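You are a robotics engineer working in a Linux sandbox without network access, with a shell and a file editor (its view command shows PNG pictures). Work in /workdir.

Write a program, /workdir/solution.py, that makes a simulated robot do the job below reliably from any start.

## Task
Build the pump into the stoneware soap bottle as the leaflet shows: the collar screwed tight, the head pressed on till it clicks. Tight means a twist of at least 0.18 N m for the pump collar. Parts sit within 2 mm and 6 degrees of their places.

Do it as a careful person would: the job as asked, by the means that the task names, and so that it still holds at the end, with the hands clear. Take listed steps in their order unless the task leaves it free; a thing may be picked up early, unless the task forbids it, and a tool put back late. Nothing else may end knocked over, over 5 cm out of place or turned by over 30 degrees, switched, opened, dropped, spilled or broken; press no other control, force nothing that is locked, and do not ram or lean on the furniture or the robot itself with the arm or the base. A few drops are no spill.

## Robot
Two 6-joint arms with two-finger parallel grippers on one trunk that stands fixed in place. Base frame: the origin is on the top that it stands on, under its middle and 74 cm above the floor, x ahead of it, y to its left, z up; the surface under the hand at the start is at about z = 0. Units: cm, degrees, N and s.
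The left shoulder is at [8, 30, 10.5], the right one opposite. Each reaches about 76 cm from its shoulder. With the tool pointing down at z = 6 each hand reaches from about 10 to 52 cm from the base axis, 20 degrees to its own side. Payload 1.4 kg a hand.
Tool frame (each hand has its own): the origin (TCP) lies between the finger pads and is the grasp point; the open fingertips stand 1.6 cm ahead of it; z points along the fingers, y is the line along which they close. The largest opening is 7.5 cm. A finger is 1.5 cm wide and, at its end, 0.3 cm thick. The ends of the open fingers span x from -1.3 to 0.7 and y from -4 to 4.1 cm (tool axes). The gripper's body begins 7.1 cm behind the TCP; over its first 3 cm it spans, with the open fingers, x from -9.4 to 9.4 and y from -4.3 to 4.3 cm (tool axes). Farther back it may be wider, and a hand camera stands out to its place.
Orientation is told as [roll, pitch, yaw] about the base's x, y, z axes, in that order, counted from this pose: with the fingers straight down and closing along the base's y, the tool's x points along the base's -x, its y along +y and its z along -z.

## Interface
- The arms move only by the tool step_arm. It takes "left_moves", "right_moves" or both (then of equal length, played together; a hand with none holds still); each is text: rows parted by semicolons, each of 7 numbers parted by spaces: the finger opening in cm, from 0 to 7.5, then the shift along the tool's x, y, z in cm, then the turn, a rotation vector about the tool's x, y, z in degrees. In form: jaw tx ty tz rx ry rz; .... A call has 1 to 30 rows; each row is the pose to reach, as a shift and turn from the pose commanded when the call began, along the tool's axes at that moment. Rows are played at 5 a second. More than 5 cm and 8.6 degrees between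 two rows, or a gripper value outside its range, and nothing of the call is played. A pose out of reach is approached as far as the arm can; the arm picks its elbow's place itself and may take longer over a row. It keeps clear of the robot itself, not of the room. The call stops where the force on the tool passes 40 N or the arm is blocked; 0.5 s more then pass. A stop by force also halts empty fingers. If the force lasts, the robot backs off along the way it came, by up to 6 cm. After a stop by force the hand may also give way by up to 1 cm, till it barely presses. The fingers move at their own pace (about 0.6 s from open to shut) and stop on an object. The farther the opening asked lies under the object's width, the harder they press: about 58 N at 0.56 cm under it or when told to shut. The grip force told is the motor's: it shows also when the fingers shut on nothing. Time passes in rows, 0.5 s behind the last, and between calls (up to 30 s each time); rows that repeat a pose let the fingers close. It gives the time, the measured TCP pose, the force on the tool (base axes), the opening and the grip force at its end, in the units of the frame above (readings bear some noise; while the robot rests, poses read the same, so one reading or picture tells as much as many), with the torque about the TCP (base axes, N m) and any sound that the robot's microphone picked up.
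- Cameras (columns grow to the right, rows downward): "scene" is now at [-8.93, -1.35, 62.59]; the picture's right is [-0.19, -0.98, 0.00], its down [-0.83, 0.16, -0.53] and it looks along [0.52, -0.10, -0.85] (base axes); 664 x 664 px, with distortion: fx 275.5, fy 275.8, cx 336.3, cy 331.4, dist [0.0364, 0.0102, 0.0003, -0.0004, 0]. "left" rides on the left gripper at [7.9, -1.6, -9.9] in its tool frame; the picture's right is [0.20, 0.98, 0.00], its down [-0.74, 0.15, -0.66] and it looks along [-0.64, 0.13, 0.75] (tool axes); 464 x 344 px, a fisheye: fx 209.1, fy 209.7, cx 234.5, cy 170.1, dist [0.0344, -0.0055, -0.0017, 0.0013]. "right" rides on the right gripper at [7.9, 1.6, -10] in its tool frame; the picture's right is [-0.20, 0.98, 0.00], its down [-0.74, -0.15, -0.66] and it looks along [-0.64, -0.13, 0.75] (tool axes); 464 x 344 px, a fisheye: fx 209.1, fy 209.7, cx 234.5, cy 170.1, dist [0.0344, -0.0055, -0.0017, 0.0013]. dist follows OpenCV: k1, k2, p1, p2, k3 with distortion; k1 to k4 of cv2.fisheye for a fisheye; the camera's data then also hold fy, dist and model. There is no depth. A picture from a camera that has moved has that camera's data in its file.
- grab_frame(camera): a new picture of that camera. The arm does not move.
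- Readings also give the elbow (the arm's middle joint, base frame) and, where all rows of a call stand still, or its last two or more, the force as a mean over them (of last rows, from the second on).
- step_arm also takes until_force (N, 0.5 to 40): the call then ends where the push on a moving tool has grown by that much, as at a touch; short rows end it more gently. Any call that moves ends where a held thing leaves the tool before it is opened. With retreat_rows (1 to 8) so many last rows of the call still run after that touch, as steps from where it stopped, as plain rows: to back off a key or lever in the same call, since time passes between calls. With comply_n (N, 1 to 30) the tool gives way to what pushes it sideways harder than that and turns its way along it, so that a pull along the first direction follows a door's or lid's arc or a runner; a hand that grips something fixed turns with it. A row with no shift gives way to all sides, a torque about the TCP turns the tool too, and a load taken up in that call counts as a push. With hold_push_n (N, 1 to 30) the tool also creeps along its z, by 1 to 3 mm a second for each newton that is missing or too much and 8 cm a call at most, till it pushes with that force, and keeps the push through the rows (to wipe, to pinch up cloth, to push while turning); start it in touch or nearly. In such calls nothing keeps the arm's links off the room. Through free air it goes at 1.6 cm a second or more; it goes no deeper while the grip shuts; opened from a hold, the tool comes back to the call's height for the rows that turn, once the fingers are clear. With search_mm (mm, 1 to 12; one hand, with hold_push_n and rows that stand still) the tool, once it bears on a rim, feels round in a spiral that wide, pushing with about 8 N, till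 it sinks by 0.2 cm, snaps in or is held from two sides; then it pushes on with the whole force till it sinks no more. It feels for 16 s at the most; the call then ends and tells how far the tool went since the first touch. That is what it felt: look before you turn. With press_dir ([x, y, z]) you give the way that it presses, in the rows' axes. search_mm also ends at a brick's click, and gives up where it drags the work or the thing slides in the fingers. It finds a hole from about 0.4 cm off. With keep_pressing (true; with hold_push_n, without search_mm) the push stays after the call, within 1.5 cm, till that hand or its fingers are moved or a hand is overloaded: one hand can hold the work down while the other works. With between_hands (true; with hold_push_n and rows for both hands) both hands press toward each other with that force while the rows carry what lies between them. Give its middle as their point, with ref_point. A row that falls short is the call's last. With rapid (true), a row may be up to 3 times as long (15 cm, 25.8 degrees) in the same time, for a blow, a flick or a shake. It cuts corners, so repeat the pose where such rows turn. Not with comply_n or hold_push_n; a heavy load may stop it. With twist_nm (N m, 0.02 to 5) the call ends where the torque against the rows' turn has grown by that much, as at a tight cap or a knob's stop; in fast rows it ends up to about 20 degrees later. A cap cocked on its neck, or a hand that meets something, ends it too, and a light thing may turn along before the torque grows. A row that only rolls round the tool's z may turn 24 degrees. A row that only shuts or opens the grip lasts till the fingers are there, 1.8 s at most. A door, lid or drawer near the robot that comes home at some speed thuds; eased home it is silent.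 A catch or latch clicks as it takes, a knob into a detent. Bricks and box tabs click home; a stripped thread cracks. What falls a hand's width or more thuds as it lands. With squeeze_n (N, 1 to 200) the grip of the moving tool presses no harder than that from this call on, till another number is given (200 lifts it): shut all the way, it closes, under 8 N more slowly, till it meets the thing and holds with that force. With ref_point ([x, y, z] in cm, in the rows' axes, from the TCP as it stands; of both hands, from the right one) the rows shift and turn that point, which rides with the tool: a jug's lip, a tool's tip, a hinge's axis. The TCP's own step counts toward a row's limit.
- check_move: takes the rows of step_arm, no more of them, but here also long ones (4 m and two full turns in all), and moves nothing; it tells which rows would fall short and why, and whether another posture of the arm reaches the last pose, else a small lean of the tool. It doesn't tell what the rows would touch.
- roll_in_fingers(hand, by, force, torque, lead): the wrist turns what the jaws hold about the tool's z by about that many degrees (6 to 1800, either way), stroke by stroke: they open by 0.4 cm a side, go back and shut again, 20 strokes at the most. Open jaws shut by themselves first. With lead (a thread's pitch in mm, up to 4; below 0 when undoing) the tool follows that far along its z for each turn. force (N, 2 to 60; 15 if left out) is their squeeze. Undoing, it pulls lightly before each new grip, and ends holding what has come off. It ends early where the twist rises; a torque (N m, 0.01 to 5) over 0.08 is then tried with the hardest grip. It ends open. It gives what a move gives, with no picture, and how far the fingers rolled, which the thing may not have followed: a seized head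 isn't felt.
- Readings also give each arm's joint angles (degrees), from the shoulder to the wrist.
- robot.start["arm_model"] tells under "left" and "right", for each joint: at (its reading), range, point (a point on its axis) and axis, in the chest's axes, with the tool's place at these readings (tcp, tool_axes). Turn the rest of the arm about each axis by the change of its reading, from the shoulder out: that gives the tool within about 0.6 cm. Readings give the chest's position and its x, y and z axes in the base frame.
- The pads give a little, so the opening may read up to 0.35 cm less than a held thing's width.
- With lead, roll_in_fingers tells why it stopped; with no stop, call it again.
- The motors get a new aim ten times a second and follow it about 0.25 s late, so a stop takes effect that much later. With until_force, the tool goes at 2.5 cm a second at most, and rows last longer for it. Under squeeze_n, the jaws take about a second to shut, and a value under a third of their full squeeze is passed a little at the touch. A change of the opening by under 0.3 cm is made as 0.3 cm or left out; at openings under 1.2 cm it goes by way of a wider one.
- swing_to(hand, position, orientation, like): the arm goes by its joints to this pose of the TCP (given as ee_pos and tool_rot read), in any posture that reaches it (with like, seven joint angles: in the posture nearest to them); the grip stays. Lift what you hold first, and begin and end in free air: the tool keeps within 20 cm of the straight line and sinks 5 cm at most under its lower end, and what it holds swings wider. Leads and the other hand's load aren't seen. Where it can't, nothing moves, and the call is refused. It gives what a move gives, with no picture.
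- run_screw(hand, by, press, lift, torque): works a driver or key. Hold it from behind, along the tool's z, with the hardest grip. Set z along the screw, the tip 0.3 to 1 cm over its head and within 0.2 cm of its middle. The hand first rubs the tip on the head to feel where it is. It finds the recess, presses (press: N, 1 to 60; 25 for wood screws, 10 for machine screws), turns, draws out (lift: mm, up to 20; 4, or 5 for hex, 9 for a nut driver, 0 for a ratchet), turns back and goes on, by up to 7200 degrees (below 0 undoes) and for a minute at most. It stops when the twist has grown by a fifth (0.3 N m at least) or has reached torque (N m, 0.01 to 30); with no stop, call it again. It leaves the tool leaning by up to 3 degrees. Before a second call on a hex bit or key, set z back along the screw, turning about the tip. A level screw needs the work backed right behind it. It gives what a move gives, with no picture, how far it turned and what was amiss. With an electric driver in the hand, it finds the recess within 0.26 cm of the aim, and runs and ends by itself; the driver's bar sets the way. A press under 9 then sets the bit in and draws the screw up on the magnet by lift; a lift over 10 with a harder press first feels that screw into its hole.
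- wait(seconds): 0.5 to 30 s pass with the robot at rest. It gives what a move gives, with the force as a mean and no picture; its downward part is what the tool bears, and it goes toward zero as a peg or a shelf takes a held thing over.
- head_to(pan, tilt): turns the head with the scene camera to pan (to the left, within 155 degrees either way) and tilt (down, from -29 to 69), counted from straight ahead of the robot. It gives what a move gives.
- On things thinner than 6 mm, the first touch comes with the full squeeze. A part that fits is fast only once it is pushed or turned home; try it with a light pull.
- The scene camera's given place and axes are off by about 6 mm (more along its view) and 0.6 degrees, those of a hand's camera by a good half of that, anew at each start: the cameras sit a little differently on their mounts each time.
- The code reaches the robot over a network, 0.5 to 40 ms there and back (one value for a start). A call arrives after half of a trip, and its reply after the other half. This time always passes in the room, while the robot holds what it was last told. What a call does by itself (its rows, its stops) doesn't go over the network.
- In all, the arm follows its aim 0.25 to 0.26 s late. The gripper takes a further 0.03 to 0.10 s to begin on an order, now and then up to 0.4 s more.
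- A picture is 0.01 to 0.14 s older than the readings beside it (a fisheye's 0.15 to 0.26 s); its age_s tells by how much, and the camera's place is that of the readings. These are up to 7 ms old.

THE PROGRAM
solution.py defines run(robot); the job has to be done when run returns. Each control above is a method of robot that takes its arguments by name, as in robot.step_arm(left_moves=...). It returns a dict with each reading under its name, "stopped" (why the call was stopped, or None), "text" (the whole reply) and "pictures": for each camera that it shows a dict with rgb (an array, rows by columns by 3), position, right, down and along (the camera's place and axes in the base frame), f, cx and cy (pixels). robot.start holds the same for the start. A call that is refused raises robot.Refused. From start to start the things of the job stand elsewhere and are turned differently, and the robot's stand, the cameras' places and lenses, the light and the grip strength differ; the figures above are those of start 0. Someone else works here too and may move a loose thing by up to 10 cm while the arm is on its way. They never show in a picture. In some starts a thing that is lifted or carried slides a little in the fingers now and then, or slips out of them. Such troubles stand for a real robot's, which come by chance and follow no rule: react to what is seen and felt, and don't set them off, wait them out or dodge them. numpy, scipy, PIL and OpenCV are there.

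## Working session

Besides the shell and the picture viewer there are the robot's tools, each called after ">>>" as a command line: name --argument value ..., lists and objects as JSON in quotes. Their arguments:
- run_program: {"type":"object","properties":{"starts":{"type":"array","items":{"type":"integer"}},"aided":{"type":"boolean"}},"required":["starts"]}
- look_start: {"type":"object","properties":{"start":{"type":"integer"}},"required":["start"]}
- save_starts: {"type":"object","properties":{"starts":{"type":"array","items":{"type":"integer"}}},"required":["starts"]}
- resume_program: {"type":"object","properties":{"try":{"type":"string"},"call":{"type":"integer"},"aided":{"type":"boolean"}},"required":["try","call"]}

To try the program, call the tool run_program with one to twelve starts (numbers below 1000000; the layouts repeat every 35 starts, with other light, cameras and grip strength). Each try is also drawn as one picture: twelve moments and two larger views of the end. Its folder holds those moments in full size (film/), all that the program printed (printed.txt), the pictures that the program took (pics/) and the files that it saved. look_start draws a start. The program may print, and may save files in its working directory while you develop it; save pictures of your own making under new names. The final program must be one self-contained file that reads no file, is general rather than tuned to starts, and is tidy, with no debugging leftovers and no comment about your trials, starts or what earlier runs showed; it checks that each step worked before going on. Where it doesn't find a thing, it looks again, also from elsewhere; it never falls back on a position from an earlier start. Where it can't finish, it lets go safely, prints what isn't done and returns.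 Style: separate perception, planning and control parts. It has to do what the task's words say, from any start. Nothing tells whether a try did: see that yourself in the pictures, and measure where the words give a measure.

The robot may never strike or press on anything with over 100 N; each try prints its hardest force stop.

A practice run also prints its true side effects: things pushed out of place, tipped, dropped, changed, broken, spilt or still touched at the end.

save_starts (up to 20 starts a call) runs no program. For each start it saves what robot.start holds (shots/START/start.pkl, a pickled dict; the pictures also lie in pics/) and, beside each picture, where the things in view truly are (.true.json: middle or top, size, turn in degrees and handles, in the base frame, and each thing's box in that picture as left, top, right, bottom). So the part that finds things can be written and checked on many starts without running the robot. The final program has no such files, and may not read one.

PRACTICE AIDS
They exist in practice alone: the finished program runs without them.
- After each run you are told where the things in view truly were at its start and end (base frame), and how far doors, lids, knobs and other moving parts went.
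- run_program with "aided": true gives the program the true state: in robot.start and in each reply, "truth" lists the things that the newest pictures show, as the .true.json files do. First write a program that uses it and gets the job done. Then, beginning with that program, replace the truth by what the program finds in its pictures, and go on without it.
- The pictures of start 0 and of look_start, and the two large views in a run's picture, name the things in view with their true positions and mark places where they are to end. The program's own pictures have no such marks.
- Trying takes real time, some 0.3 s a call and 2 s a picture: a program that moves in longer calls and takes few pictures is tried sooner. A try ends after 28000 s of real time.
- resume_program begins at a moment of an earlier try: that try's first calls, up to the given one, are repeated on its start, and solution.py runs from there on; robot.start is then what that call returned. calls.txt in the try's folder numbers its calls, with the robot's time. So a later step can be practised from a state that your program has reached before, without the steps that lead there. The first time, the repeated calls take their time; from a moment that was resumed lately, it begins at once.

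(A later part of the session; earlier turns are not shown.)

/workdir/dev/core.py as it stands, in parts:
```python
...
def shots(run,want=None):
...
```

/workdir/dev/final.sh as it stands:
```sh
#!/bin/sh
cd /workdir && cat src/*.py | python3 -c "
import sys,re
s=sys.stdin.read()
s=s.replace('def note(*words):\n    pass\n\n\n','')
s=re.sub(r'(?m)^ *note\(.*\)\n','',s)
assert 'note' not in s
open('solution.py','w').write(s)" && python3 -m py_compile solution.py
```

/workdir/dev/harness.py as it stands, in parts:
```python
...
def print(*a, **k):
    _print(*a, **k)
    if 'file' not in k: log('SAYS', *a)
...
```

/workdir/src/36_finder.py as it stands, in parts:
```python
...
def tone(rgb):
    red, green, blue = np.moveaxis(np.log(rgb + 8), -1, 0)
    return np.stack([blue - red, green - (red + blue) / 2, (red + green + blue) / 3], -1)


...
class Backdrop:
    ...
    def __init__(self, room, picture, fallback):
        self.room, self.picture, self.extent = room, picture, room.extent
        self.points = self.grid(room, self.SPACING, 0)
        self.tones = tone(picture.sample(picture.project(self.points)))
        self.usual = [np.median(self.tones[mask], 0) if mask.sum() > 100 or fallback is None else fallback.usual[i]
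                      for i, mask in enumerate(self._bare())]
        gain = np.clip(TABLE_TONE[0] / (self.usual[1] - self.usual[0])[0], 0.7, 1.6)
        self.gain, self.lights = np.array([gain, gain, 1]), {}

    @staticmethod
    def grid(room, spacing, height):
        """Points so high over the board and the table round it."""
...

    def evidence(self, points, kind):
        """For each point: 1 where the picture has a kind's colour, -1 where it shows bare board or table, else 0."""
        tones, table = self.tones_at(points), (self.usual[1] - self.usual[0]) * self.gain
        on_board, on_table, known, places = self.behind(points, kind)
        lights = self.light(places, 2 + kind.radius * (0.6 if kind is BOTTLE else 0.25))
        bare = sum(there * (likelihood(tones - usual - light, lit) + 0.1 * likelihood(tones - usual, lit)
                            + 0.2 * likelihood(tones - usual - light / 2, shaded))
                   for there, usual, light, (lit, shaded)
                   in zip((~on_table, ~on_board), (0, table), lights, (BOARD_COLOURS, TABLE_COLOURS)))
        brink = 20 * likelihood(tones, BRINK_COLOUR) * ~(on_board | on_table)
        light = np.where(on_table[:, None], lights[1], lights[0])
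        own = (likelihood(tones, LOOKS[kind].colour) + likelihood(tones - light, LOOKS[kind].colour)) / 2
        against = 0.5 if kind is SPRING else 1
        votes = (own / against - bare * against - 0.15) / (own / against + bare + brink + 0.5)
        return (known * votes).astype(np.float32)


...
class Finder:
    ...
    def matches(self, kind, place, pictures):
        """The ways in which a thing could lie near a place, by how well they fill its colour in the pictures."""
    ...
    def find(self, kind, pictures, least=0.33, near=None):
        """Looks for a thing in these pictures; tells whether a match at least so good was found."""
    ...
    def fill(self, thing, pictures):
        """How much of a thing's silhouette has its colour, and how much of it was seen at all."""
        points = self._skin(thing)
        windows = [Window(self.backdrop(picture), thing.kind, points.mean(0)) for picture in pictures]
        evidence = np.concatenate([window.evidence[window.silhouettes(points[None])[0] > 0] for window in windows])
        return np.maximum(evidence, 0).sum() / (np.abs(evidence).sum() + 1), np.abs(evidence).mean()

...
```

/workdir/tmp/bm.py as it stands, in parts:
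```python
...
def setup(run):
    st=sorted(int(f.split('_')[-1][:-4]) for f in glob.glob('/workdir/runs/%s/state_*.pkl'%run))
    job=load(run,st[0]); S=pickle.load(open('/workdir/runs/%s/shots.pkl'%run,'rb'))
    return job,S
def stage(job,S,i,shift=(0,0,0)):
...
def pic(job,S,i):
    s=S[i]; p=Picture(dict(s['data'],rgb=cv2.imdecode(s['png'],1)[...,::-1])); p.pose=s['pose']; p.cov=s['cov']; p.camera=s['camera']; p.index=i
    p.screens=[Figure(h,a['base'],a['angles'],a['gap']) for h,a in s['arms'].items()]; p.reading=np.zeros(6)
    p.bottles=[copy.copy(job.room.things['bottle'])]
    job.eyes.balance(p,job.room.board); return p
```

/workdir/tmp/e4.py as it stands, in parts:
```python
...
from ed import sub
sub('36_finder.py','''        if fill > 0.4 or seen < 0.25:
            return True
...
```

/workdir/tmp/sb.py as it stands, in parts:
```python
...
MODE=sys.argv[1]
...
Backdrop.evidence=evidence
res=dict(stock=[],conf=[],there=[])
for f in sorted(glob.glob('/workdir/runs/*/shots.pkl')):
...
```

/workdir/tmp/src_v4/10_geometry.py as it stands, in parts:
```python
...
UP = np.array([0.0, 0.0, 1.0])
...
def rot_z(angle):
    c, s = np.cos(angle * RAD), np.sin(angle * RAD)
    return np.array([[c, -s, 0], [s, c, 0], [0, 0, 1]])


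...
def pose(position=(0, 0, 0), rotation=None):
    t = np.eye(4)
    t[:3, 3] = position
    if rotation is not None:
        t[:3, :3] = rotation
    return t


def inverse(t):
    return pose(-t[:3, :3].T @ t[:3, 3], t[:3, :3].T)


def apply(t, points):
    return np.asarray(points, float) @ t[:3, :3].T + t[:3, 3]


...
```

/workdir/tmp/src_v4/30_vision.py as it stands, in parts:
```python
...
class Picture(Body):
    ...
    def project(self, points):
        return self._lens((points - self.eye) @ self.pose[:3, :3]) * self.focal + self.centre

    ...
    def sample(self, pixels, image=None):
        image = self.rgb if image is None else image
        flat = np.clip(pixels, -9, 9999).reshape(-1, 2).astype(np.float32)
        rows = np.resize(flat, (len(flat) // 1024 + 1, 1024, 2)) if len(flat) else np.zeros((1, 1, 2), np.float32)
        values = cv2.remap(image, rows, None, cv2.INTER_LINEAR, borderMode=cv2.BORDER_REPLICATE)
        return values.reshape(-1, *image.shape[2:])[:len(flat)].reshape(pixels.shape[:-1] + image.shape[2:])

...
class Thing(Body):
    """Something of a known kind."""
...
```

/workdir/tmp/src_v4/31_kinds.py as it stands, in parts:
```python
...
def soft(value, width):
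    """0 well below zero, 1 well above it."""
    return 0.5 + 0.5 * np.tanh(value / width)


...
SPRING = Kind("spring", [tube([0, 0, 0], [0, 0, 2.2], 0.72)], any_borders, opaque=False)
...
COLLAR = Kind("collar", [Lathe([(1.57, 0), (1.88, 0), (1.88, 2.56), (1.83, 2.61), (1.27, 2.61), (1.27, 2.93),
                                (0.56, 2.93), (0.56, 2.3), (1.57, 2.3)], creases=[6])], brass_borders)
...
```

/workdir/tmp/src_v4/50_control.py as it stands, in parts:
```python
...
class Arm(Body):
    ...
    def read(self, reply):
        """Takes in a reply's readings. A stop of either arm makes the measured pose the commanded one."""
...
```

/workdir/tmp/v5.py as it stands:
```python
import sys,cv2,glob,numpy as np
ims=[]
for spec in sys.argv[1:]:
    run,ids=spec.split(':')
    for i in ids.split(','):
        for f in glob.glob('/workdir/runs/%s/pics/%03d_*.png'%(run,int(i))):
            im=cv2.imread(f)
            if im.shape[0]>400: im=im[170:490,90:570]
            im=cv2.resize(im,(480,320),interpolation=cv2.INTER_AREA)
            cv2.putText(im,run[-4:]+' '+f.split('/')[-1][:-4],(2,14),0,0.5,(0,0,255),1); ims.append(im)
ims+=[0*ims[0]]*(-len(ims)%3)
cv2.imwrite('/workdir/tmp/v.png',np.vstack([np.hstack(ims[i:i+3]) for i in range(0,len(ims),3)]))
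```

```bash
cd /workdir && python3 - <<'EOF'
s=open('tmp/sb.py').read()
a=s.index("res=dict(")
s=s[:a]+'''
out=[];close=[]
for f in sorted(glob.glob('/workdir/runs/*/shots.pkl')):
    run=f.split('/')[-2]
    if run<'039': continue
    try: job,S=setup(run)
    except Exception as e: continue
    room=job.room; F=job.finder; job.eyes.casts=getattr(job.eyes,'casts',defaultdict(list))
    first=next((i for i,s in enumerate(S) if s['tag']=='gasket'),None)
    if not first: continue
    s=S[first-1]; T=s['truth'].get('pump spring'); B=s['truth'].get('blue work board')
    mid=apply(s['board']@inverse(pose([*B['centre'][:2],0],rot_z(B['yaw']+90))),T['centre'])
    stage(job,S,first-1); ids=[first-1]+[i for i in range(first) if S[i]['tag']=='survey' and S[i]['camera']!='scene']
    room.things.pop('spring',None); room.things['fake']=Thing(COLLAR,pose(mid-1.2*UP)); F.letdowns=[]
    P=[pic(job,S,i) for i in ids]
    r=[]
    for PP in (P[:1],P):
        got=[]; note=lambda w,n,m=None,*a: got.append(m) if w=='found' else None
        room.things.pop('spring',None); F.find(SPRING,PP,0.0); r.append(float(got[-1].fit))
    out.append(r)
    if run=='074_start2025':
        note=lambda *a:None
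        for i in (162,164,168,211,213,215,250,252,289,291,297):
            stage(job,S,i); room.things.pop('fake',None); t=room.things.get('spring')
            if t is None: continue
            p=pic(job,S,i); m=F.matches(SPRING,apply(t.pose,SPRING.middle),[p])[0]; close.append((i,round(float(m.fit),2),round(float(m.score),2),round(float(F.fill(t,[p])[0]),2)))
out=np.array(out); print(MODE,'false fits scene',np.sort(out[:,0])[::-1][:12],'all',np.sort(out[:,1])[::-1][:12]); print(close)
'''
open('tmp/sc.py','w').write(s)
EOF
export OMP_NUM_THREADS=1 OPENBLAS_NUM_THREADS=1; (python3 tmp/sc.py old; python3 tmp/sc.py gate) > tmp/sb1.txt 2>&1 & (python3 tmp/sc.py mix; python3 tmp/sc.py avg) > tmp/sb2.txt 2>&1; wait; cat tmp/sb1.txt tmp/sb2.txt | tail -30
```

```text
old false fits scene [0.5  0.46 0.44 0.41 0.34 0.33 0.31 0.28 0.26 0.25 0.25 0.24] all [0.66 0.62 0.59 0.57 0.51 0.51 0.5  0.47 0.46 0.46 0.46 0.44]
[(162, 0.58, 3.32, 0.99), (164, 0.65, 2.25, 0.77), (168, 0.73, 1.93, 0.55), (211, 0.5, 0.57, 0.93), (213, 0.47, 0.67, 0.95), (215, 0.31, 0.23, 0.13), (250, 0.46, 0.53, 0.0), (252, 0.35, 0.26, 0.13), (289, 0.69, 1.93, 0.73), (291, 0.52, 2.68, 0.87), (297, 0.43, 0.42, 0.59)]
gate false fits scene [0.5  0.49 0.48 0.47 0.44 0.42 0.34 0.33 0.32 0.32 0.31 0.3 ] all [0.58 0.57 0.54 0.53 0.52 0.49 0.46 0.45 0.44 0.43 0.42 0.41]
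[(162, 0.23, 0.13, 0.05), (164, 0.01, 0.0, 0.0), (168, 0.0, 0.0, 0.0), (211, 0.25, 0.16, 0.31), (213, 0.3, 0.22, 0.21), (215, 0.2, 0.13, 0.04), (250, 0.01, -0.08, 0.0), (252, 0.33, 0.23, 0.1), (289, 0.0, 0.0, 0.0), (291, 0.27, 0.18, 0.01), (297, 0.09, 0.04, 0.06)]
mix false fits scene [0.59 0.55 0.54 0.54 0.54 0.54 0.54 0.52 0.52 0.52 0.52 0.52] all [0.61 0.58 0.56 0.51 0.5  0.49 0.49 0.48 0.48 0.47 0.46 0.46]
[(162, 0.23, 0.13, 0.05), (164, 0.01, 0.0, 0.0), (168, 0.0, 0.0, 0.0), (211, 0.25, 0.17, 0.33), (213, 0.37, 0.31, 0.24), (215, 0.31, 0.24, 0.07), (250, 0.06, 0.01, 0.0), (252, 0.37, 0.28, 0.11), (289, 0.0, 0.0, 0.0), (291, 0.27, 0.18, 0.01), (297, 0.09, 0.04, 0.06)]
avg false fits scene [0.62 0.6  0.58 0.55 0.54 0.53 0.53 0.52 0.51 0.51 0.49 0.49] all [0.57 0.57 0.53 0.52 0.51 0.49 0.48 0.48 0.47 0.47 0.45 0.45]
[(162, 0.32, 0.26, 0.79), (164, 0.0, 0.0, 0.0), (168, 0.02, 0.01, 0.0), (211, 0.14, 0.08, 0.18), (213, 0.31, 0.2, 0.21), (215, 0.27, 0.2, 0.04), (250, 0.2, 0.0, 0.0), (252, 0.37, 0.27, 0.08), (289, 0.05, 0.03, 0.01), (291, 0.22, 0.15, 0.02), (297, 0.09, 0.04, 0.05)]
```

```bash
cd /workdir && python3 - <<'EOF'
import sys; sys.path.insert(0,'tmp'); from ed import sub
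sub('36_finder.py', '''        self.gain, self.lights = np.array([gain, gain, 1]), {}
''', '''        self.gain, self.lights = np.array([gain, gain, 1]), {}
        fine, coarse = (cv2.GaussianBlur(tone(picture.rgb)[..., 2], (0, 0), blur) for blur in (0.6, 2))
        self.speckle = cv2.GaussianBlur(np.abs(fine - coarse), (0, 0), 1)
''')
sub('36_finder.py', '''    def evidence(self, points, kind):
''', '''    def _with_coils(self, points, votes):
        """Amends votes for the spring: where a picture is smooth there are no coils, whatever its colour,
        and from close by their glitter speaks for them."""
        speckle = self.picture.sample(self.picture.project(points), self.speckle)
        close = soft(self.picture.focal[0] / np.linalg.norm(points - self.picture.eye, axis=1) - 5.5, 1)
        glitter = close * np.maximum(soft(speckle - 0.05, 0.025) - 0.5, 0)
        return np.minimum(votes + glitter, np.minimum(2 * soft(speckle - 0.03, 0.02) - 0.8, 1))

    def evidence(self, points, kind):
''')
sub('36_finder.py', '''        return (known * votes).astype(np.float32)
''', '''        return (known * (self._with_coils(points, votes) if kind is SPRING else votes)).astype(np.float32)
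''')
EOF
export OMP_NUM_THREADS=1 OPENBLAS_NUM_THREADS=1; python3 tmp/sb.py old > tmp/sb1.txt 2>&1 & python3 tmp/sc.py old > tmp/sb2.txt 2>&1; wait; cat tmp/sb1.txt tmp/sb2.txt | tail -30
```

```text
old stock n 25 bad [] err med 0.14 fit [0.53 0.64 0.73]
conf n 45 fit [0.52 0.58 0.7  0.77] score [0.89 1.11 2.65 2.8 ] err [0.16 0.27 0.45 1.01] tilt wrong 3 rejected 0
fill [0.75 0.79 0.98 0.99]
old false fits scene [0.49 0.49 0.47 0.45 0.42 0.41 0.36 0.36 0.35 0.35 0.34 0.32] all [0.61 0.58 0.57 0.52 0.5  0.49 0.49 0.48 0.47 0.46 0.45 0.45]
[(162, 0.23, 0.13, 0.05), (164, 0.01, 0.0, 0.0), (168, 0.0, 0.0, 0.0), (211, 0.25, 0.17, 0.33), (213, 0.37, 0.31, 0.24), (215, 0.31, 0.24, 0.07), (250, 0.06, 0.01, 0.0), (252, 0.37, 0.28, 0.11), (289, 0.0, 0.0, 0.0), (291, 0.27, 0.18, 0.01), (297, 0.09, 0.04, 0.06)]
```

```bash
cd /workdir && sh dev/final.sh && awk 'length>120' solution.py; cp solution.py tmp/final_v5.py; rm -rf tmp/src_v5; cp -r src tmp/src_v5; wc -l solution.py; python3 -m pyflakes solution.py 2>&1 | head; head -40 solution.py; grep -n "truth\|open(\|pickle" solution.py
```

```text
3367 solution.py
python3.13: No module named pyflakes
"""Builds the pump into the soap bottle: gasket, barrel, ball, spring, piston, collar and head.

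Perception fits known shapes to the edges in the pictures, and learns from the work board how each
arm differs from its readings. Planning chooses grips, routes and places to look from. Control moves
the arms, one hand working while the other one watches. The job checks each step before the next.
Lengths are in cm and angles in degrees.
"""

import copy
import itertools
from collections import defaultdict, namedtuple

import cv2
import numpy as np
from scipy.linalg import block_diag
from scipy.spatial import ConvexHull
from scipy.spatial.distance import cdist
from scipy.spatial.transform import Rotation

# ======================================================================================
# GEOMETRY: rigid poses (4 x 4 matrices) and the kinematics of the arms
# ======================================================================================

RAD = np.pi / 180
UP = np.array([0.0, 0.0, 1.0])
SIDE = {"left": 1, "right": -1}
OTHER = {"left": "right", "right": "left"}


def unit(v):
    v = np.asarray(v, float)
    return v / (np.linalg.norm(v, axis=-1, keepdims=True) + 1e-12)


def rot(vector):
    """Rotation matrix of a rotation vector in degrees."""
    return cv2.Rodrigues(np.asarray(vector, float) * RAD)[0]


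def rotvec(matrix):
```

>>> run_program --starts '[3039,3040,3041,3042,3043,3044,3045,3046]'

```text
start 3039: the program ran to its end; ended at 967 s after 642 calls; force stops 0; side effects: none; picture: runs/075_start3039/film.png
truly, at the start (base frame, cm): stoneware bottle middle [39.1, 3.8, 6.4], turned -115.0 degrees; neck gasket middle [27.4, 16.8, 2.3], turned -93.0 degrees; pump barrel middle [41.5, 17.7, 2.2], turned -73.0 degrees; valve ball middle [26.0, 1.3, 2.9], turned -93.0 degrees; pump spring middle [43.2, 12.4, 2.3], turned 132.0 degrees; pump piston middle [31.3, -0.3, 3.0], turned 87.0 degrees; pump collar middle [32.1, -7.4, 2.7], turned 178.0 degrees; pump head middle [20.7, 8.6, 2.3], turned -164.0 degrees; blue work board middle [32.4, 9.0, 2.4], turned -93.0 degrees; soap pump leaflet middle [63.3, -0.1, 13.3], turned -102.0 degrees; salts carton middle [54.5, 65.5, 1.0], turned -175.0 degrees
truly, at the end (base frame, cm): stoneware bottle middle [39.1, 3.8, 6.4], turned -121.0 degrees; pump piston middle [39.1, 3.8, 13.4], turned 66.0 degrees; pump collar middle [39.1, 3.8, 11.9], turned 60.0 degrees; pump head middle [38.3, 5.2, 15.3], turned -151.0 degrees; blue work board middle [32.4, 9.0, 2.4], turned -93.0 degrees
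The pump is built.

start 3040: the program ran to its end; ended at 959 s after 657 calls; force stops 0; side effects: none; picture: runs/075_start3040/film.png
truly, at the start (base frame, cm): stoneware bottle middle [38.3, -6.2, 6.4], turned -131.0 degrees; neck gasket middle [27.1, -0.2, 2.3], turned -89.0 degrees; pump barrel middle [21.4, 2.1, 2.4], turned -98.0 degrees; valve ball middle [26.8, -15.6, 2.9], turned -89.0 degrees; pump spring middle [30.2, 10.6, 2.3], turned -31.0 degrees; pump piston middle [31.6, -2.6, 3.0], turned 175.0 degrees; pump collar middle [45.8, -5.4, 2.7], turned -169.0 degrees; pump head middle [22.2, -16.6, 2.3], turned 11.0 degrees; blue work board middle [32.7, -7.5, 2.4], turned -89.0 degrees; salts carton middle [54.5, 55.5, 1.0], turned -175.0 degrees; soap pump leaflet middle [63.9, -6.9, 13.3], turned -92.0 degrees; lavender soap middle [54.0, 63.5, 1.1], turned 175.0 degrees; nail brush middle [66.0, 55.5, 1.1], turned 170.0 degrees; gift box leaflet middle [35.1, 70.0, 13.3], turned 90.0 degrees; upper deck middle [18.5, 65.0, 1.0], turned -90.0 degrees; boat funnel middle [9.5, 58.5, 2.2], turned -90.0 degrees
truly, at the end (base frame, cm): stoneware bottle middle [38.2, -6.0, 6.4], turned -134.0 degrees; pump piston middle [38.3, -6.0, 13.4], turned -155.0 degrees; pump collar middle [38.2, -6.0, 11.9], turned -60.0 degrees; pump head middle [36.7, -5.9, 15.3], turned -90.0 degrees; blue work board middle [32.7, -7.5, 2.4], turned -89.0 degrees; boat funnel middle [9.5, 58.5, 2.2], turned -90.0 degrees; upper deck middle [18.5, 65.0, 1.0], turned -90.0 degrees; gift box leaflet middle [35.1, 70.0, 13.3], turned 90.0 degrees; salts carton middle [54.5, 55.5, 1.0], turned -175.0 degrees
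the collar is not where it was seen
The pump is built.

start 3041: the program ran to its end; ended at 1184 s after 771 calls; force stops 0; side effects: none; picture: runs/075_start3041/film.png
truly, at the start (base frame, cm): stoneware bottle middle [40.4, -8.0, 6.4], turned -15.0 degrees; neck gasket middle [27.5, 4.5, 2.3], turned -90.0 degrees; pump barrel middle [26.3, 17.8, 1.5], turned -118.0 degrees; valve ball middle [27.0, -11.0, 2.9], turned -90.0 degrees; pump spring middle [42.5, 18.2, 1.1], turned 114.0 degrees; pump piston middle [33.6, -10.0, 3.0], turned 128.0 degrees; pump collar middle [20.4, -8.0, 2.7], turned 120.0 degrees; pump head middle [13.7, -18.8, 1.1], turned 31.0 degrees; blue work board middle [33.0, -3.0, 2.4], turned -90.0 degrees; salts carton middle [54.5, 55.5, 1.0], turned -175.0 degrees; soap pump leaflet middle [62.4, -1.2, 13.3], turned -89.0 degrees; lavender soap middle [54.0, 63.5, 1.1], turned 175.0 degrees; nail brush middle [66.0, 55.5, 1.1], turned 170.0 degrees; gift box leaflet middle [35.1, 70.0, 13.3], turned 90.0 degrees; upper deck middle [18.5, 65.0, 1.0], turned -90.0 degrees; boat funnel middle [9.5, 58.5, 2.2], turned -90.0 degrees
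truly, at the end (base frame, cm): stoneware bottle middle [42.9, 0.0, 6.4], turned -19.0 degrees; pump piston middle [42.9, -0.1, 13.4], turned -162.0 degrees; pump collar middle [42.9, 0.0, 11.9], turned 50.0 degrees; pump head middle [44.0, 1.1, 15.3], turned 137.0 degrees; blue work board middle [33.0, -3.0, 2.4], turned -90.0 degrees; upper deck middle [18.5, 65.0, 1.0], turned -90.0 degrees; salts carton middle [54.5, 55.5, 1.0], turned -175.0 degrees; gift box leaflet middle [35.1, 70.0, 13.3], turned 90.0 degrees
the bottle has been moved
The pump is built.

start 3042: the program ran to its end; ended at 911 s after 626 calls; force stops 0; side effects: none; picture: runs/075_start3042/film.png
truly, at the start (base frame, cm): stoneware bottle middle [31.1, -7.8, 6.4], turned 15.0 degrees; neck gasket middle [22.9, -1.7, 2.3], turned -89.0 degrees; pump barrel middle [24.4, 10.2, 2.2], turned 59.0 degrees; valve ball middle [22.6, -17.2, 2.9], turned -89.0 degrees; pump spring middle [12.7, 2.1, 1.1], turned -113.0 degrees; pump piston middle [24.7, -7.8, 3.0], turned 104.0 degrees; pump collar middle [42.0, -7.2, 2.7], turned 151.0 degrees; pump head middle [30.1, -21.3, 2.3], turned -23.0 degrees; salts carton middle [49.5, 50.5, 1.0], turned -175.0 degrees; blue work board middle [28.5, -9.1, 2.4], turned -89.0 degrees; soap pump leaflet middle [59.9, -10.1, 13.3], turned -97.0 degrees; nail brush middle [61.0, 50.5, 1.1], turned 170.0 degrees; lavender soap middle [49.0, 58.5, 1.1], turned 175.0 degrees; gift box leaflet middle [30.1, 65.0, 13.3], turned 90.0 degrees; balm tin middle [60.5, 58.5, 1.0], turned 90.0 degrees; upper deck middle [13.5, 60.0, 1.0], turned -90.0 degrees
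truly, at the end (base frame, cm): stoneware bottle middle [31.3, -7.9, 6.4], turned 13.0 degrees; pump piston middle [31.3, -7.9, 13.4], turned -19.0 degrees; pump collar middle [31.3, -7.9, 11.9], turned 105.0 degrees; pump head middle [29.8, -8.3, 15.4], turned -75.0 degrees; blue work board middle [28.5, -9.1, 2.4], turned -89.0 degrees; salts carton middle [49.5, 50.5, 1.0], turned -175.0 degrees; gift box leaflet middle [30.1, 65.0, 13.3], turned 90.0 degrees; upper deck middle [13.5, 60.0, 1.0], turned -90.0 degrees; lavender soap middle [49.0, 58.5, 1.1], turned 175.0 degrees; soap pump leaflet middle [59.9, -10.1, 13.3], turned -97.0 degrees; nail brush middle [61.0, 50.5, 1.1], turned 170.0 degrees
The pump is built.

start 3043: the program ran to its end; ended at 942 s after 650 calls; force stops 0; side effects: none; picture: runs/075_start3043/film.png
truly, at the start (base frame, cm): stoneware bottle middle [35.4, 2.7, 6.4], turned -164.0 degrees; neck gasket middle [21.7, 9.5, 2.3], turned -92.0 degrees; pump barrel middle [25.5, 19.2, 2.3], turned 154.0 degrees; valve ball middle [20.8, -6.0, 2.9], turned -92.0 degrees; pump spring middle [15.6, 8.7, 2.3], turned 43.0 degrees; pump piston middle [31.8, 10.4, 3.0], turned -96.0 degrees; pump collar middle [37.8, -18.3, 2.7], turned -38.0 degrees; pump head middle [18.8, -22.9, 0.8], turned -14.0 degrees; blue work board middle [27.0, 1.9, 2.4], turned -92.0 degrees; soap pump leaflet middle [58.1, 1.4, 13.3], turned -91.0 degrees; salts carton middle [49.5, 60.5, 1.0], turned -175.0 degrees; nail brush middle [61.0, 60.5, 1.1], turned 170.0 degrees; lavender soap middle [49.0, 68.5, 1.1], turned 175.0 degrees
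truly, at the end (base frame, cm): stoneware bottle middle [31.2, -3.7, 6.4], turned -165.0 degrees; pump piston middle [31.2, -3.7, 13.4], turned -114.0 degrees; pump collar middle [31.2, -3.7, 11.9], turned -102.0 degrees; pump head middle [29.7, -3.2, 15.4], turned -108.0 degrees; blue work board middle [27.0, 1.9, 2.4], turned -92.0 degrees; salts carton middle [49.5, 60.5, 1.0], turned -175.0 degrees; soap pump leaflet middle [58.1, 1.4, 13.3], turned -91.0 degrees
the bottle has been moved
The pump is built.

start 3044: the program ran to its end; ended at 1067 s after 726 calls; force stops 0; side effects: none; picture: runs/075_start3044/film.png
truly, at the start (base frame, cm): stoneware bottle middle [36.3, 1.9, 6.4], turned 129.0 degrees; neck gasket middle [22.6, 13.5, 2.3], turned -89.0 degrees; pump barrel middle [16.6, 18.2, 2.2], turned -177.0 degrees; valve ball middle [22.5, -2.1, 2.9], turned -89.0 degrees; pump spring middle [17.1, -3.5, 2.3], turned 148.0 degrees; pump piston middle [24.0, 9.1, 3.0], turned -134.0 degrees; pump collar middle [13.0, 2.7, 2.1], turned 35.0 degrees; pump head middle [39.5, -12.3, 2.3], turned 25.0 degrees; soap pump leaflet middle [59.2, 13.3, 13.3], turned -82.0 degrees; blue work board middle [28.3, 6.1, 2.4], turned -89.0 degrees; salts carton middle [49.5, 65.5, 1.0], turned -175.0 degrees; nail brush middle [61.0, 65.5, 1.1], turned 170.0 degrees
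truly, at the end (base frame, cm): stoneware bottle middle [36.4, 1.8, 6.4], turned 127.0 degrees; pump piston middle [36.5, 1.8, 13.4], turned -145.0 degrees; pump collar middle [36.4, 1.8, 11.9], turned 179.0 degrees; pump head middle [35.1, 1.1, 15.3], turned -61.0 degrees; blue work board middle [28.3, 6.1, 2.4], turned -89.0 degrees; soap pump leaflet middle [59.2, 13.3, 13.3], turned -82.0 degrees
The pump is built.

start 3045: the program ran to its end; ended at 980 s after 650 calls; force stops 0; side effects: none; picture: runs/075_start3045/film.png
truly, at the start (base frame, cm): stoneware bottle middle [41.1, 6.3, 6.4], turned -39.0 degrees; neck gasket middle [28.7, 9.8, 2.3], turned -96.0 degrees; pump barrel middle [43.9, 17.5, 2.2], turned 100.0 degrees; valve ball middle [26.6, -5.6, 2.9], turned -96.0 degrees; pump spring middle [45.7, 13.3, 2.3], turned 62.0 degrees; pump piston middle [26.1, -1.3, 3.0], turned -115.0 degrees; pump collar middle [36.7, -20.5, 2.1], turned -13.0 degrees; pump head middle [42.5, -10.1, 2.3], turned 113.0 degrees; blue work board middle [33.4, 1.8, 2.4], turned -96.0 degrees; soap pump leaflet middle [65.0, -5.0, 13.3], turned -95.0 degrees; salts carton middle [54.5, 60.5, 1.0], turned -175.0 degrees; nail brush middle [66.0, 60.5, 1.1], turned 170.0 degrees; lavender soap middle [54.0, 68.5, 1.1], turned 175.0 degrees
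truly, at the end (base frame, cm): stoneware bottle middle [41.8, 6.5, 6.4], turned -50.0 degrees; pump piston middle [41.7, 6.5, 13.4], turned 107.0 degrees; pump collar middle [41.8, 6.5, 11.9], turned 12.0 degrees; pump head middle [43.3, 6.4, 15.3], turned 87.0 degrees; blue work board middle [33.4, 1.8, 2.4], turned -96.0 degrees; upper deck middle [18.5, 70.0, 1.0], turned -90.0 degrees
The pump is built.

start 3046: the program ran to its end; ended at 934 s after 650 calls; force stops 0; side effects: none; picture: runs/075_start3046/film.png
truly, at the start (base frame, cm): stoneware bottle middle [30.0, 2.7, 6.4], turned -34.0 degrees; neck gasket middle [22.9, 7.9, 2.3], turned -90.0 degrees; pump barrel middle [22.5, 18.9, 2.2], turned -87.0 degrees; valve ball middle [22.3, -7.6, 2.9], turned -90.0 degrees; pump spring middle [38.3, 16.6, 2.3], turned -81.0 degrees; pump piston middle [22.3, -0.7, 3.0], turned 64.0 degrees; pump collar middle [26.4, -22.0, 1.5], turned -12.0 degrees; pump head middle [14.1, 10.1, 2.3], turned -48.0 degrees; soap pump leaflet middle [59.4, 7.7, 13.3], turned -93.0 degrees; blue work board middle [28.3, 0.3, 2.4], turned -90.0 degrees; salts carton middle [49.5, 60.5, 1.0], turned -175.0 degrees; nail brush middle [61.0, 60.5, 1.1], turned 170.0 degrees; lavender soap middle [49.0, 68.5, 1.1], turned 175.0 degrees
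truly, at the end (base frame, cm): stoneware bottle middle [35.9, 5.4, 6.4], turned -25.0 degrees; pump piston middle [35.9, 5.4, 13.4], turned 102.0 degrees; pump collar middle [35.9, 5.4, 11.9], turned 75.0 degrees; pump head middle [37.0, 4.3, 15.3], turned 47.0 degrees; blue work board middle [28.4, 0.3, 2.4], turned -90.0 degrees; soap pump leaflet middle [59.4, 7.7, 13.3], turned -93.0 degrees; salts carton middle [49.5, 60.5, 1.0], turned -175.0 degrees
the bottle has been moved
The pump is built.
```

```bash
cd /workdir && cmp solution.py tmp/final_v5.py && echo same && ls runs | tail -9 && cat tmp/inside.py && python3 tmp/inside.py 075_start3039,39.1,3.8 075_start3040,38.2,-6.0 075_start3041,42.9,0.0 075_start3042,31.3,-7.9 075_start3043,31.2,-3.7 075_start3044,36.4,1.8 075_start3045,41.8,6.5 075_start3046,35.9,5.4; ls -la tmp/v.png; ls runs/075_start3039 runs/075_start3039/film
```

```text
same
074_start2032
075_start3039
075_start3040
075_start3041
075_start3042
075_start3043
075_start3044
075_start3045
075_start3046
import sys,glob,json,cv2,numpy as np
# montage of the pictures taken straight down the barrel
rows=[]
for spec in sys.argv[1:]:
    run,x,y=spec.split(',')
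    b=np.array([float(x),float(y),12.0])
    ims=[]
    for f in sorted(glob.glob('/workdir/runs/%s/pics/*.json'%run),key=lambda f:int(f.split('/')[-1].split('_')[0])):
        if 'scene' in f or 'true' in f: continue
        d=json.load(open(f)); p=np.array(d['position']); v=b-p
        if np.linalg.norm(v[:2])<2.9 and 7<-v[2]<17:
            R=np.array([d['right'],d['down'],d['along']]); c=R@v
            th=np.arctan2(np.hypot(c[0],c[1]),c[2]); u=c[:2]/np.hypot(c[0],c[1])*th*d['f']+[d['cx'],d['cy']]
            im=cv2.imread(f[:-5]+'.png'); im=cv2.copyMakeBorder(im,80,80,80,80,0)
            u=(u+80).astype(int); w=48
            if not (w<u[0]<im.shape[1]-w and w<u[1]<im.shape[0]-w): continue
            im=cv2.resize(im[u[1]-w:u[1]+w,u[0]-w:u[0]+w],(160,160),interpolation=cv2.INTER_CUBIC)
            cv2.putText(im,run[-4:]+' '+f.split('/')[-1][:-5],(2,12),0,0.42,(0,0,255),1); ims.append(im)
    ims=ims[:4]; ims+=[np.zeros((160,160,3),np.uint8)]*(4-len(ims)); rows.append(np.hstack(ims))
rows+=[0*rows[0]]*(len(rows)%2)
cv2.imwrite('/workdir/tmp/v.png',np.vstack([np.hstack(rows[i:i+2]) for i in range(0,len(rows),2)]))
-rw-r--r-- 1 agent agent 786367 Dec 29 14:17 tmp/v.png
runs/075_start3039:
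calls.txt
film
film.png
pics
printed.txt
solution.py

runs/075_start3039/film:
00_0s.png
01_74s.png
02_189s.png
03_274s.png
04_371s.png
05_449s.png
06_542s.png
07_670s.png
08_833s.png
09_895s.png
10_958s.png
11_967s.png
```

View /workdir/runs/075_start3041/film.png

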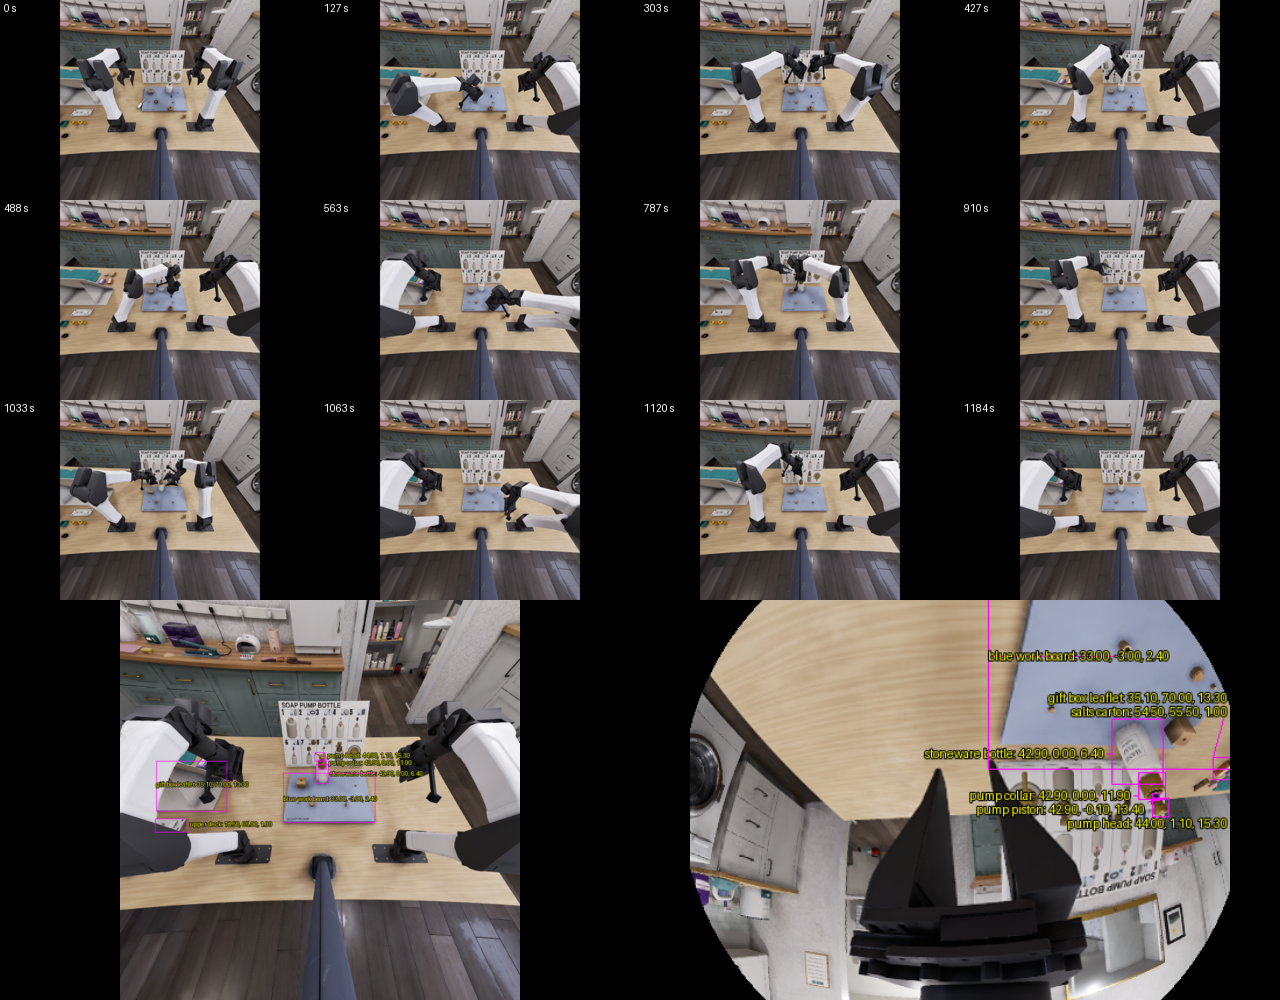

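View /workdir/tmp/v.png

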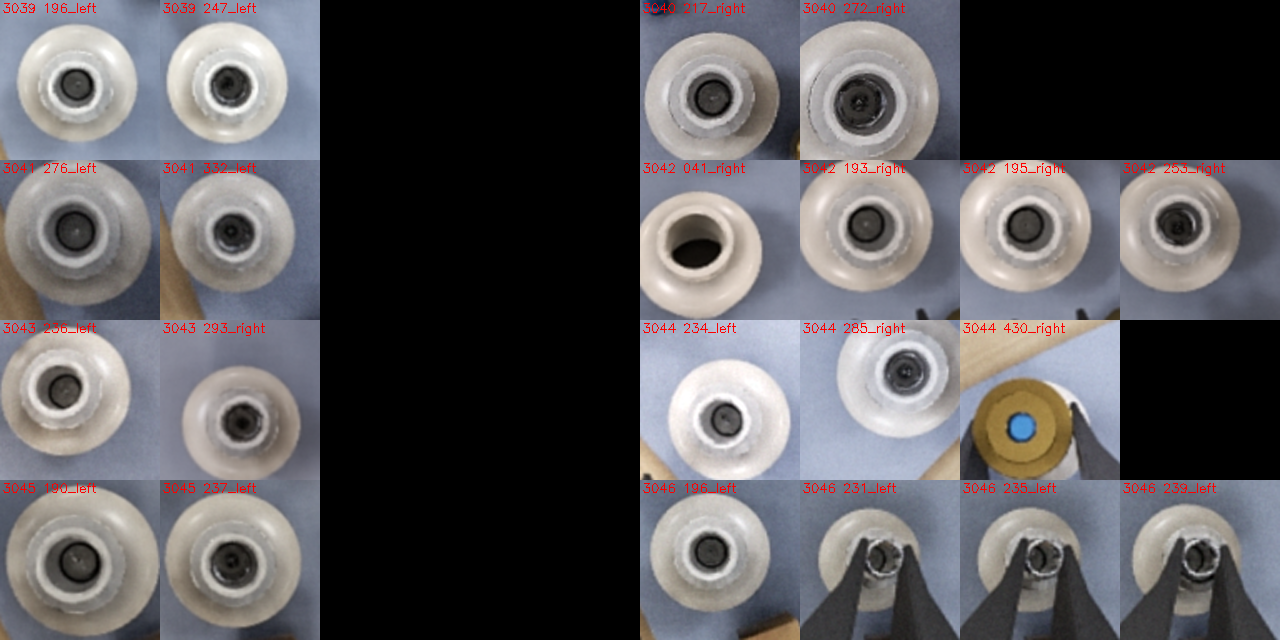

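```bash
cd /workdir && sed 's/ims=ims\[:4\]/ims=ims[-4:]/' tmp/inside.py > tmp/inside2.py && python3 tmp/inside2.py 075_start3046,35.9,5.4 && cp tmp/v.png tmp/v_3046.png; grep -c . runs/075_start30*/printed.txt; grep -il "slip\|thud\|fall" runs/075_start30*/printed.txt; cat tmp/pl.py; python3 tmp/pl.py 075_start3040 330 420 | fold -w 200 | head -50
```

```text
runs/075_start3039/printed.txt:1
runs/075_start3040/printed.txt:2
runs/075_start3041/printed.txt:2
runs/075_start3042/printed.txt:1
runs/075_start3043/printed.txt:2
runs/075_start3044/printed.txt:1
runs/075_start3045/printed.txt:1
runs/075_start3046/printed.txt:2
import sys,glob,json
run=sys.argv[1]
pics=sorted((int(f.split('/')[-1].split('_')[0]),f) for f in glob.glob('/workdir/runs/%s/pics/*.png'%run))[3:]
calls=[l.split() for l in open('/workdir/runs/%s/calls.txt'%run) if l[0].isdigit()]
k=0; out=[]
for c in calls:
    p=''
    if c[3]=='grab_frame' and k<len(pics):
        f=pics[k][1]; k+=1; d=json.load(open(f[:-4]+'.json')); p=f.split('/')[-1][:-4]+('' if 'scene' in f else str([round(x) for x in d['position']]).replace(' ',''))
    if int(sys.argv[2])<=int(c[0])<=int(sys.argv[3]): out.append('%s@%s:%s'%(c[0],c[1].split('.')[0],p or c[3][:2]))
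print(' '.join(out))
330@472:st 331@472:349_right[42,-8,17] 332@476:st 333@476:351_scene 334@483:st 335@485:st 336@485:354_scene 337@485:355_right[44,-26,10] 338@487:st 339@488:st 340@489:st 341@491:st 342@494:st 343@495:
st 344@495:362_scene 345@502:st 346@503:364_scene 347@508:st 348@509:st 349@509:367_left[24,12,22] 350@509:368_scene 351@510:st 352@511:wa 353@511:371_left[24,12,22] 354@512:372_right[27,-2,24] 355@51
4:st 356@515:wa 357@515:375_left[24,12,22] 358@515:376_right[27,-2,22] 359@517:st 360@518:wa 361@518:379_left[24,12,22] 362@518:380_right[27,-2,20] 363@520:st 364@521:wa 365@521:383_left[24,12,22] 366
@521:384_right[27,-2,19] 367@523:st 368@524:wa 369@524:387_left[24,12,22] 370@524:388_right[27,-2,18] 371@526:st 372@527:st 373@529:st 374@530:wa 375@530:393_left[24,12,22] 376@530:394_right[27,-2,21]
 377@531:395_scene 378@534:st 379@536:st 380@537:st 381@537:399_scene 382@543:st 383@544:wa 384@544:402_left[18,6,19] 385@544:403_right[37,-18,24] 386@547:st 387@549:st 388@550:st 389@555:st 390@556:s
t 391@557:st 392@562:st 393@563:wa 394@563:412_left[18,6,19] 395@563:413_right[37,-18,20] 396@566:st 397@567:st 398@572:st 399@573:st 400@574:st 401@579:st 402@580:wa 403@580:422_left[18,6,19] 404@580
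:423_right[37,-18,20] 405@581:st 406@583:st 407@585:st 408@590:st 409@591:st 410@592:st 411@597:st 412@598:wa 413@598:433_left[18,6,19] 414@598:434_right[37,-18,20] 415@599:st 416@600:st 417@603:st 41
8@604:st 419@609:st 420@610:st
```

View /workdir/tmp/v_3046.png

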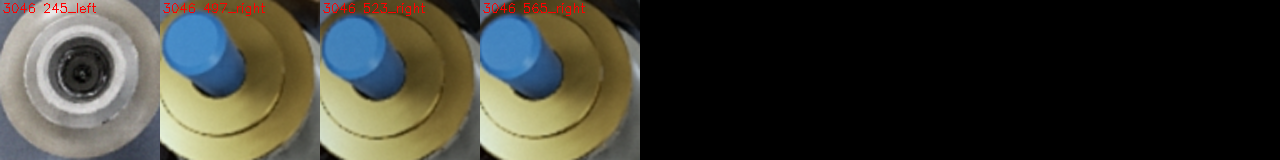

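```bash
cd /workdir && python3 tmp/pl.py 075_start3040 285 332 | fold -w 200; ls runs/075_start3040/pics/*.png | sed 's/.*\///' | awk -F_ '$1>=300 && $1<=356' | tr '\n' ' '
```

```text
285@411:st 286@412:wa 287@412:305_left[31,7,17] 288@412:306_right[27,-5,23] 289@414:st 290@415:wa 291@415:309_left[31,7,17] 292@415:310_right[27,-5,22] 293@417:st 294@418:st 295@419:wa 296@419:314_lef
t[31,7,17] 297@420:315_right[27,-5,22] 298@421:st 299@422:wa 300@422:318_left[31,7,17] 301@422:319_right[27,-5,21] 302@424:st 303@425:st 304@428:st 305@429:wa 306@429:324_left[31,7,17] 307@429:325_rig
ht[27,-5,25] 308@429:326_scene 309@433:st 310@434:328_scene 311@437:st 312@437:330_right[38,0,11] 313@439:331_scene 314@446:st 315@446:st 316@447:st 317@447:335_scene 318@454:st 319@454:337_scene 320@
454:338_left[47,9,8] 321@455:st 322@456:st 323@456:341_scene 324@463:st 325@463:343_scene 326@463:344_scene 327@467:st 328@467:346_right[33,-16,13] 329@468:347_scene 330@472:st 331@472:349_right[42,-8
,17] 332@476:st
301_left.png 302_right.png 305_left.png 306_right.png 309_left.png 310_right.png 314_left.png 315_right.png 318_left.png 319_right.png 324_left.png 325_right.png 326_scene.png 328_scene.png 330_right.png 331_scene.png 335_scene.png 337_scene.png 338_left.png 341_scene.png 343_scene.png 344_scene.png 346_right.png 347_scene.png 349_right.png 351_scene.png 354_scene.png 355_right.png 
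```

```bash
cd /workdir && python3 tmp/v5.py 075_start3040:328,330,331,335,338,343,344,346,349
```

```text
(no output)
```

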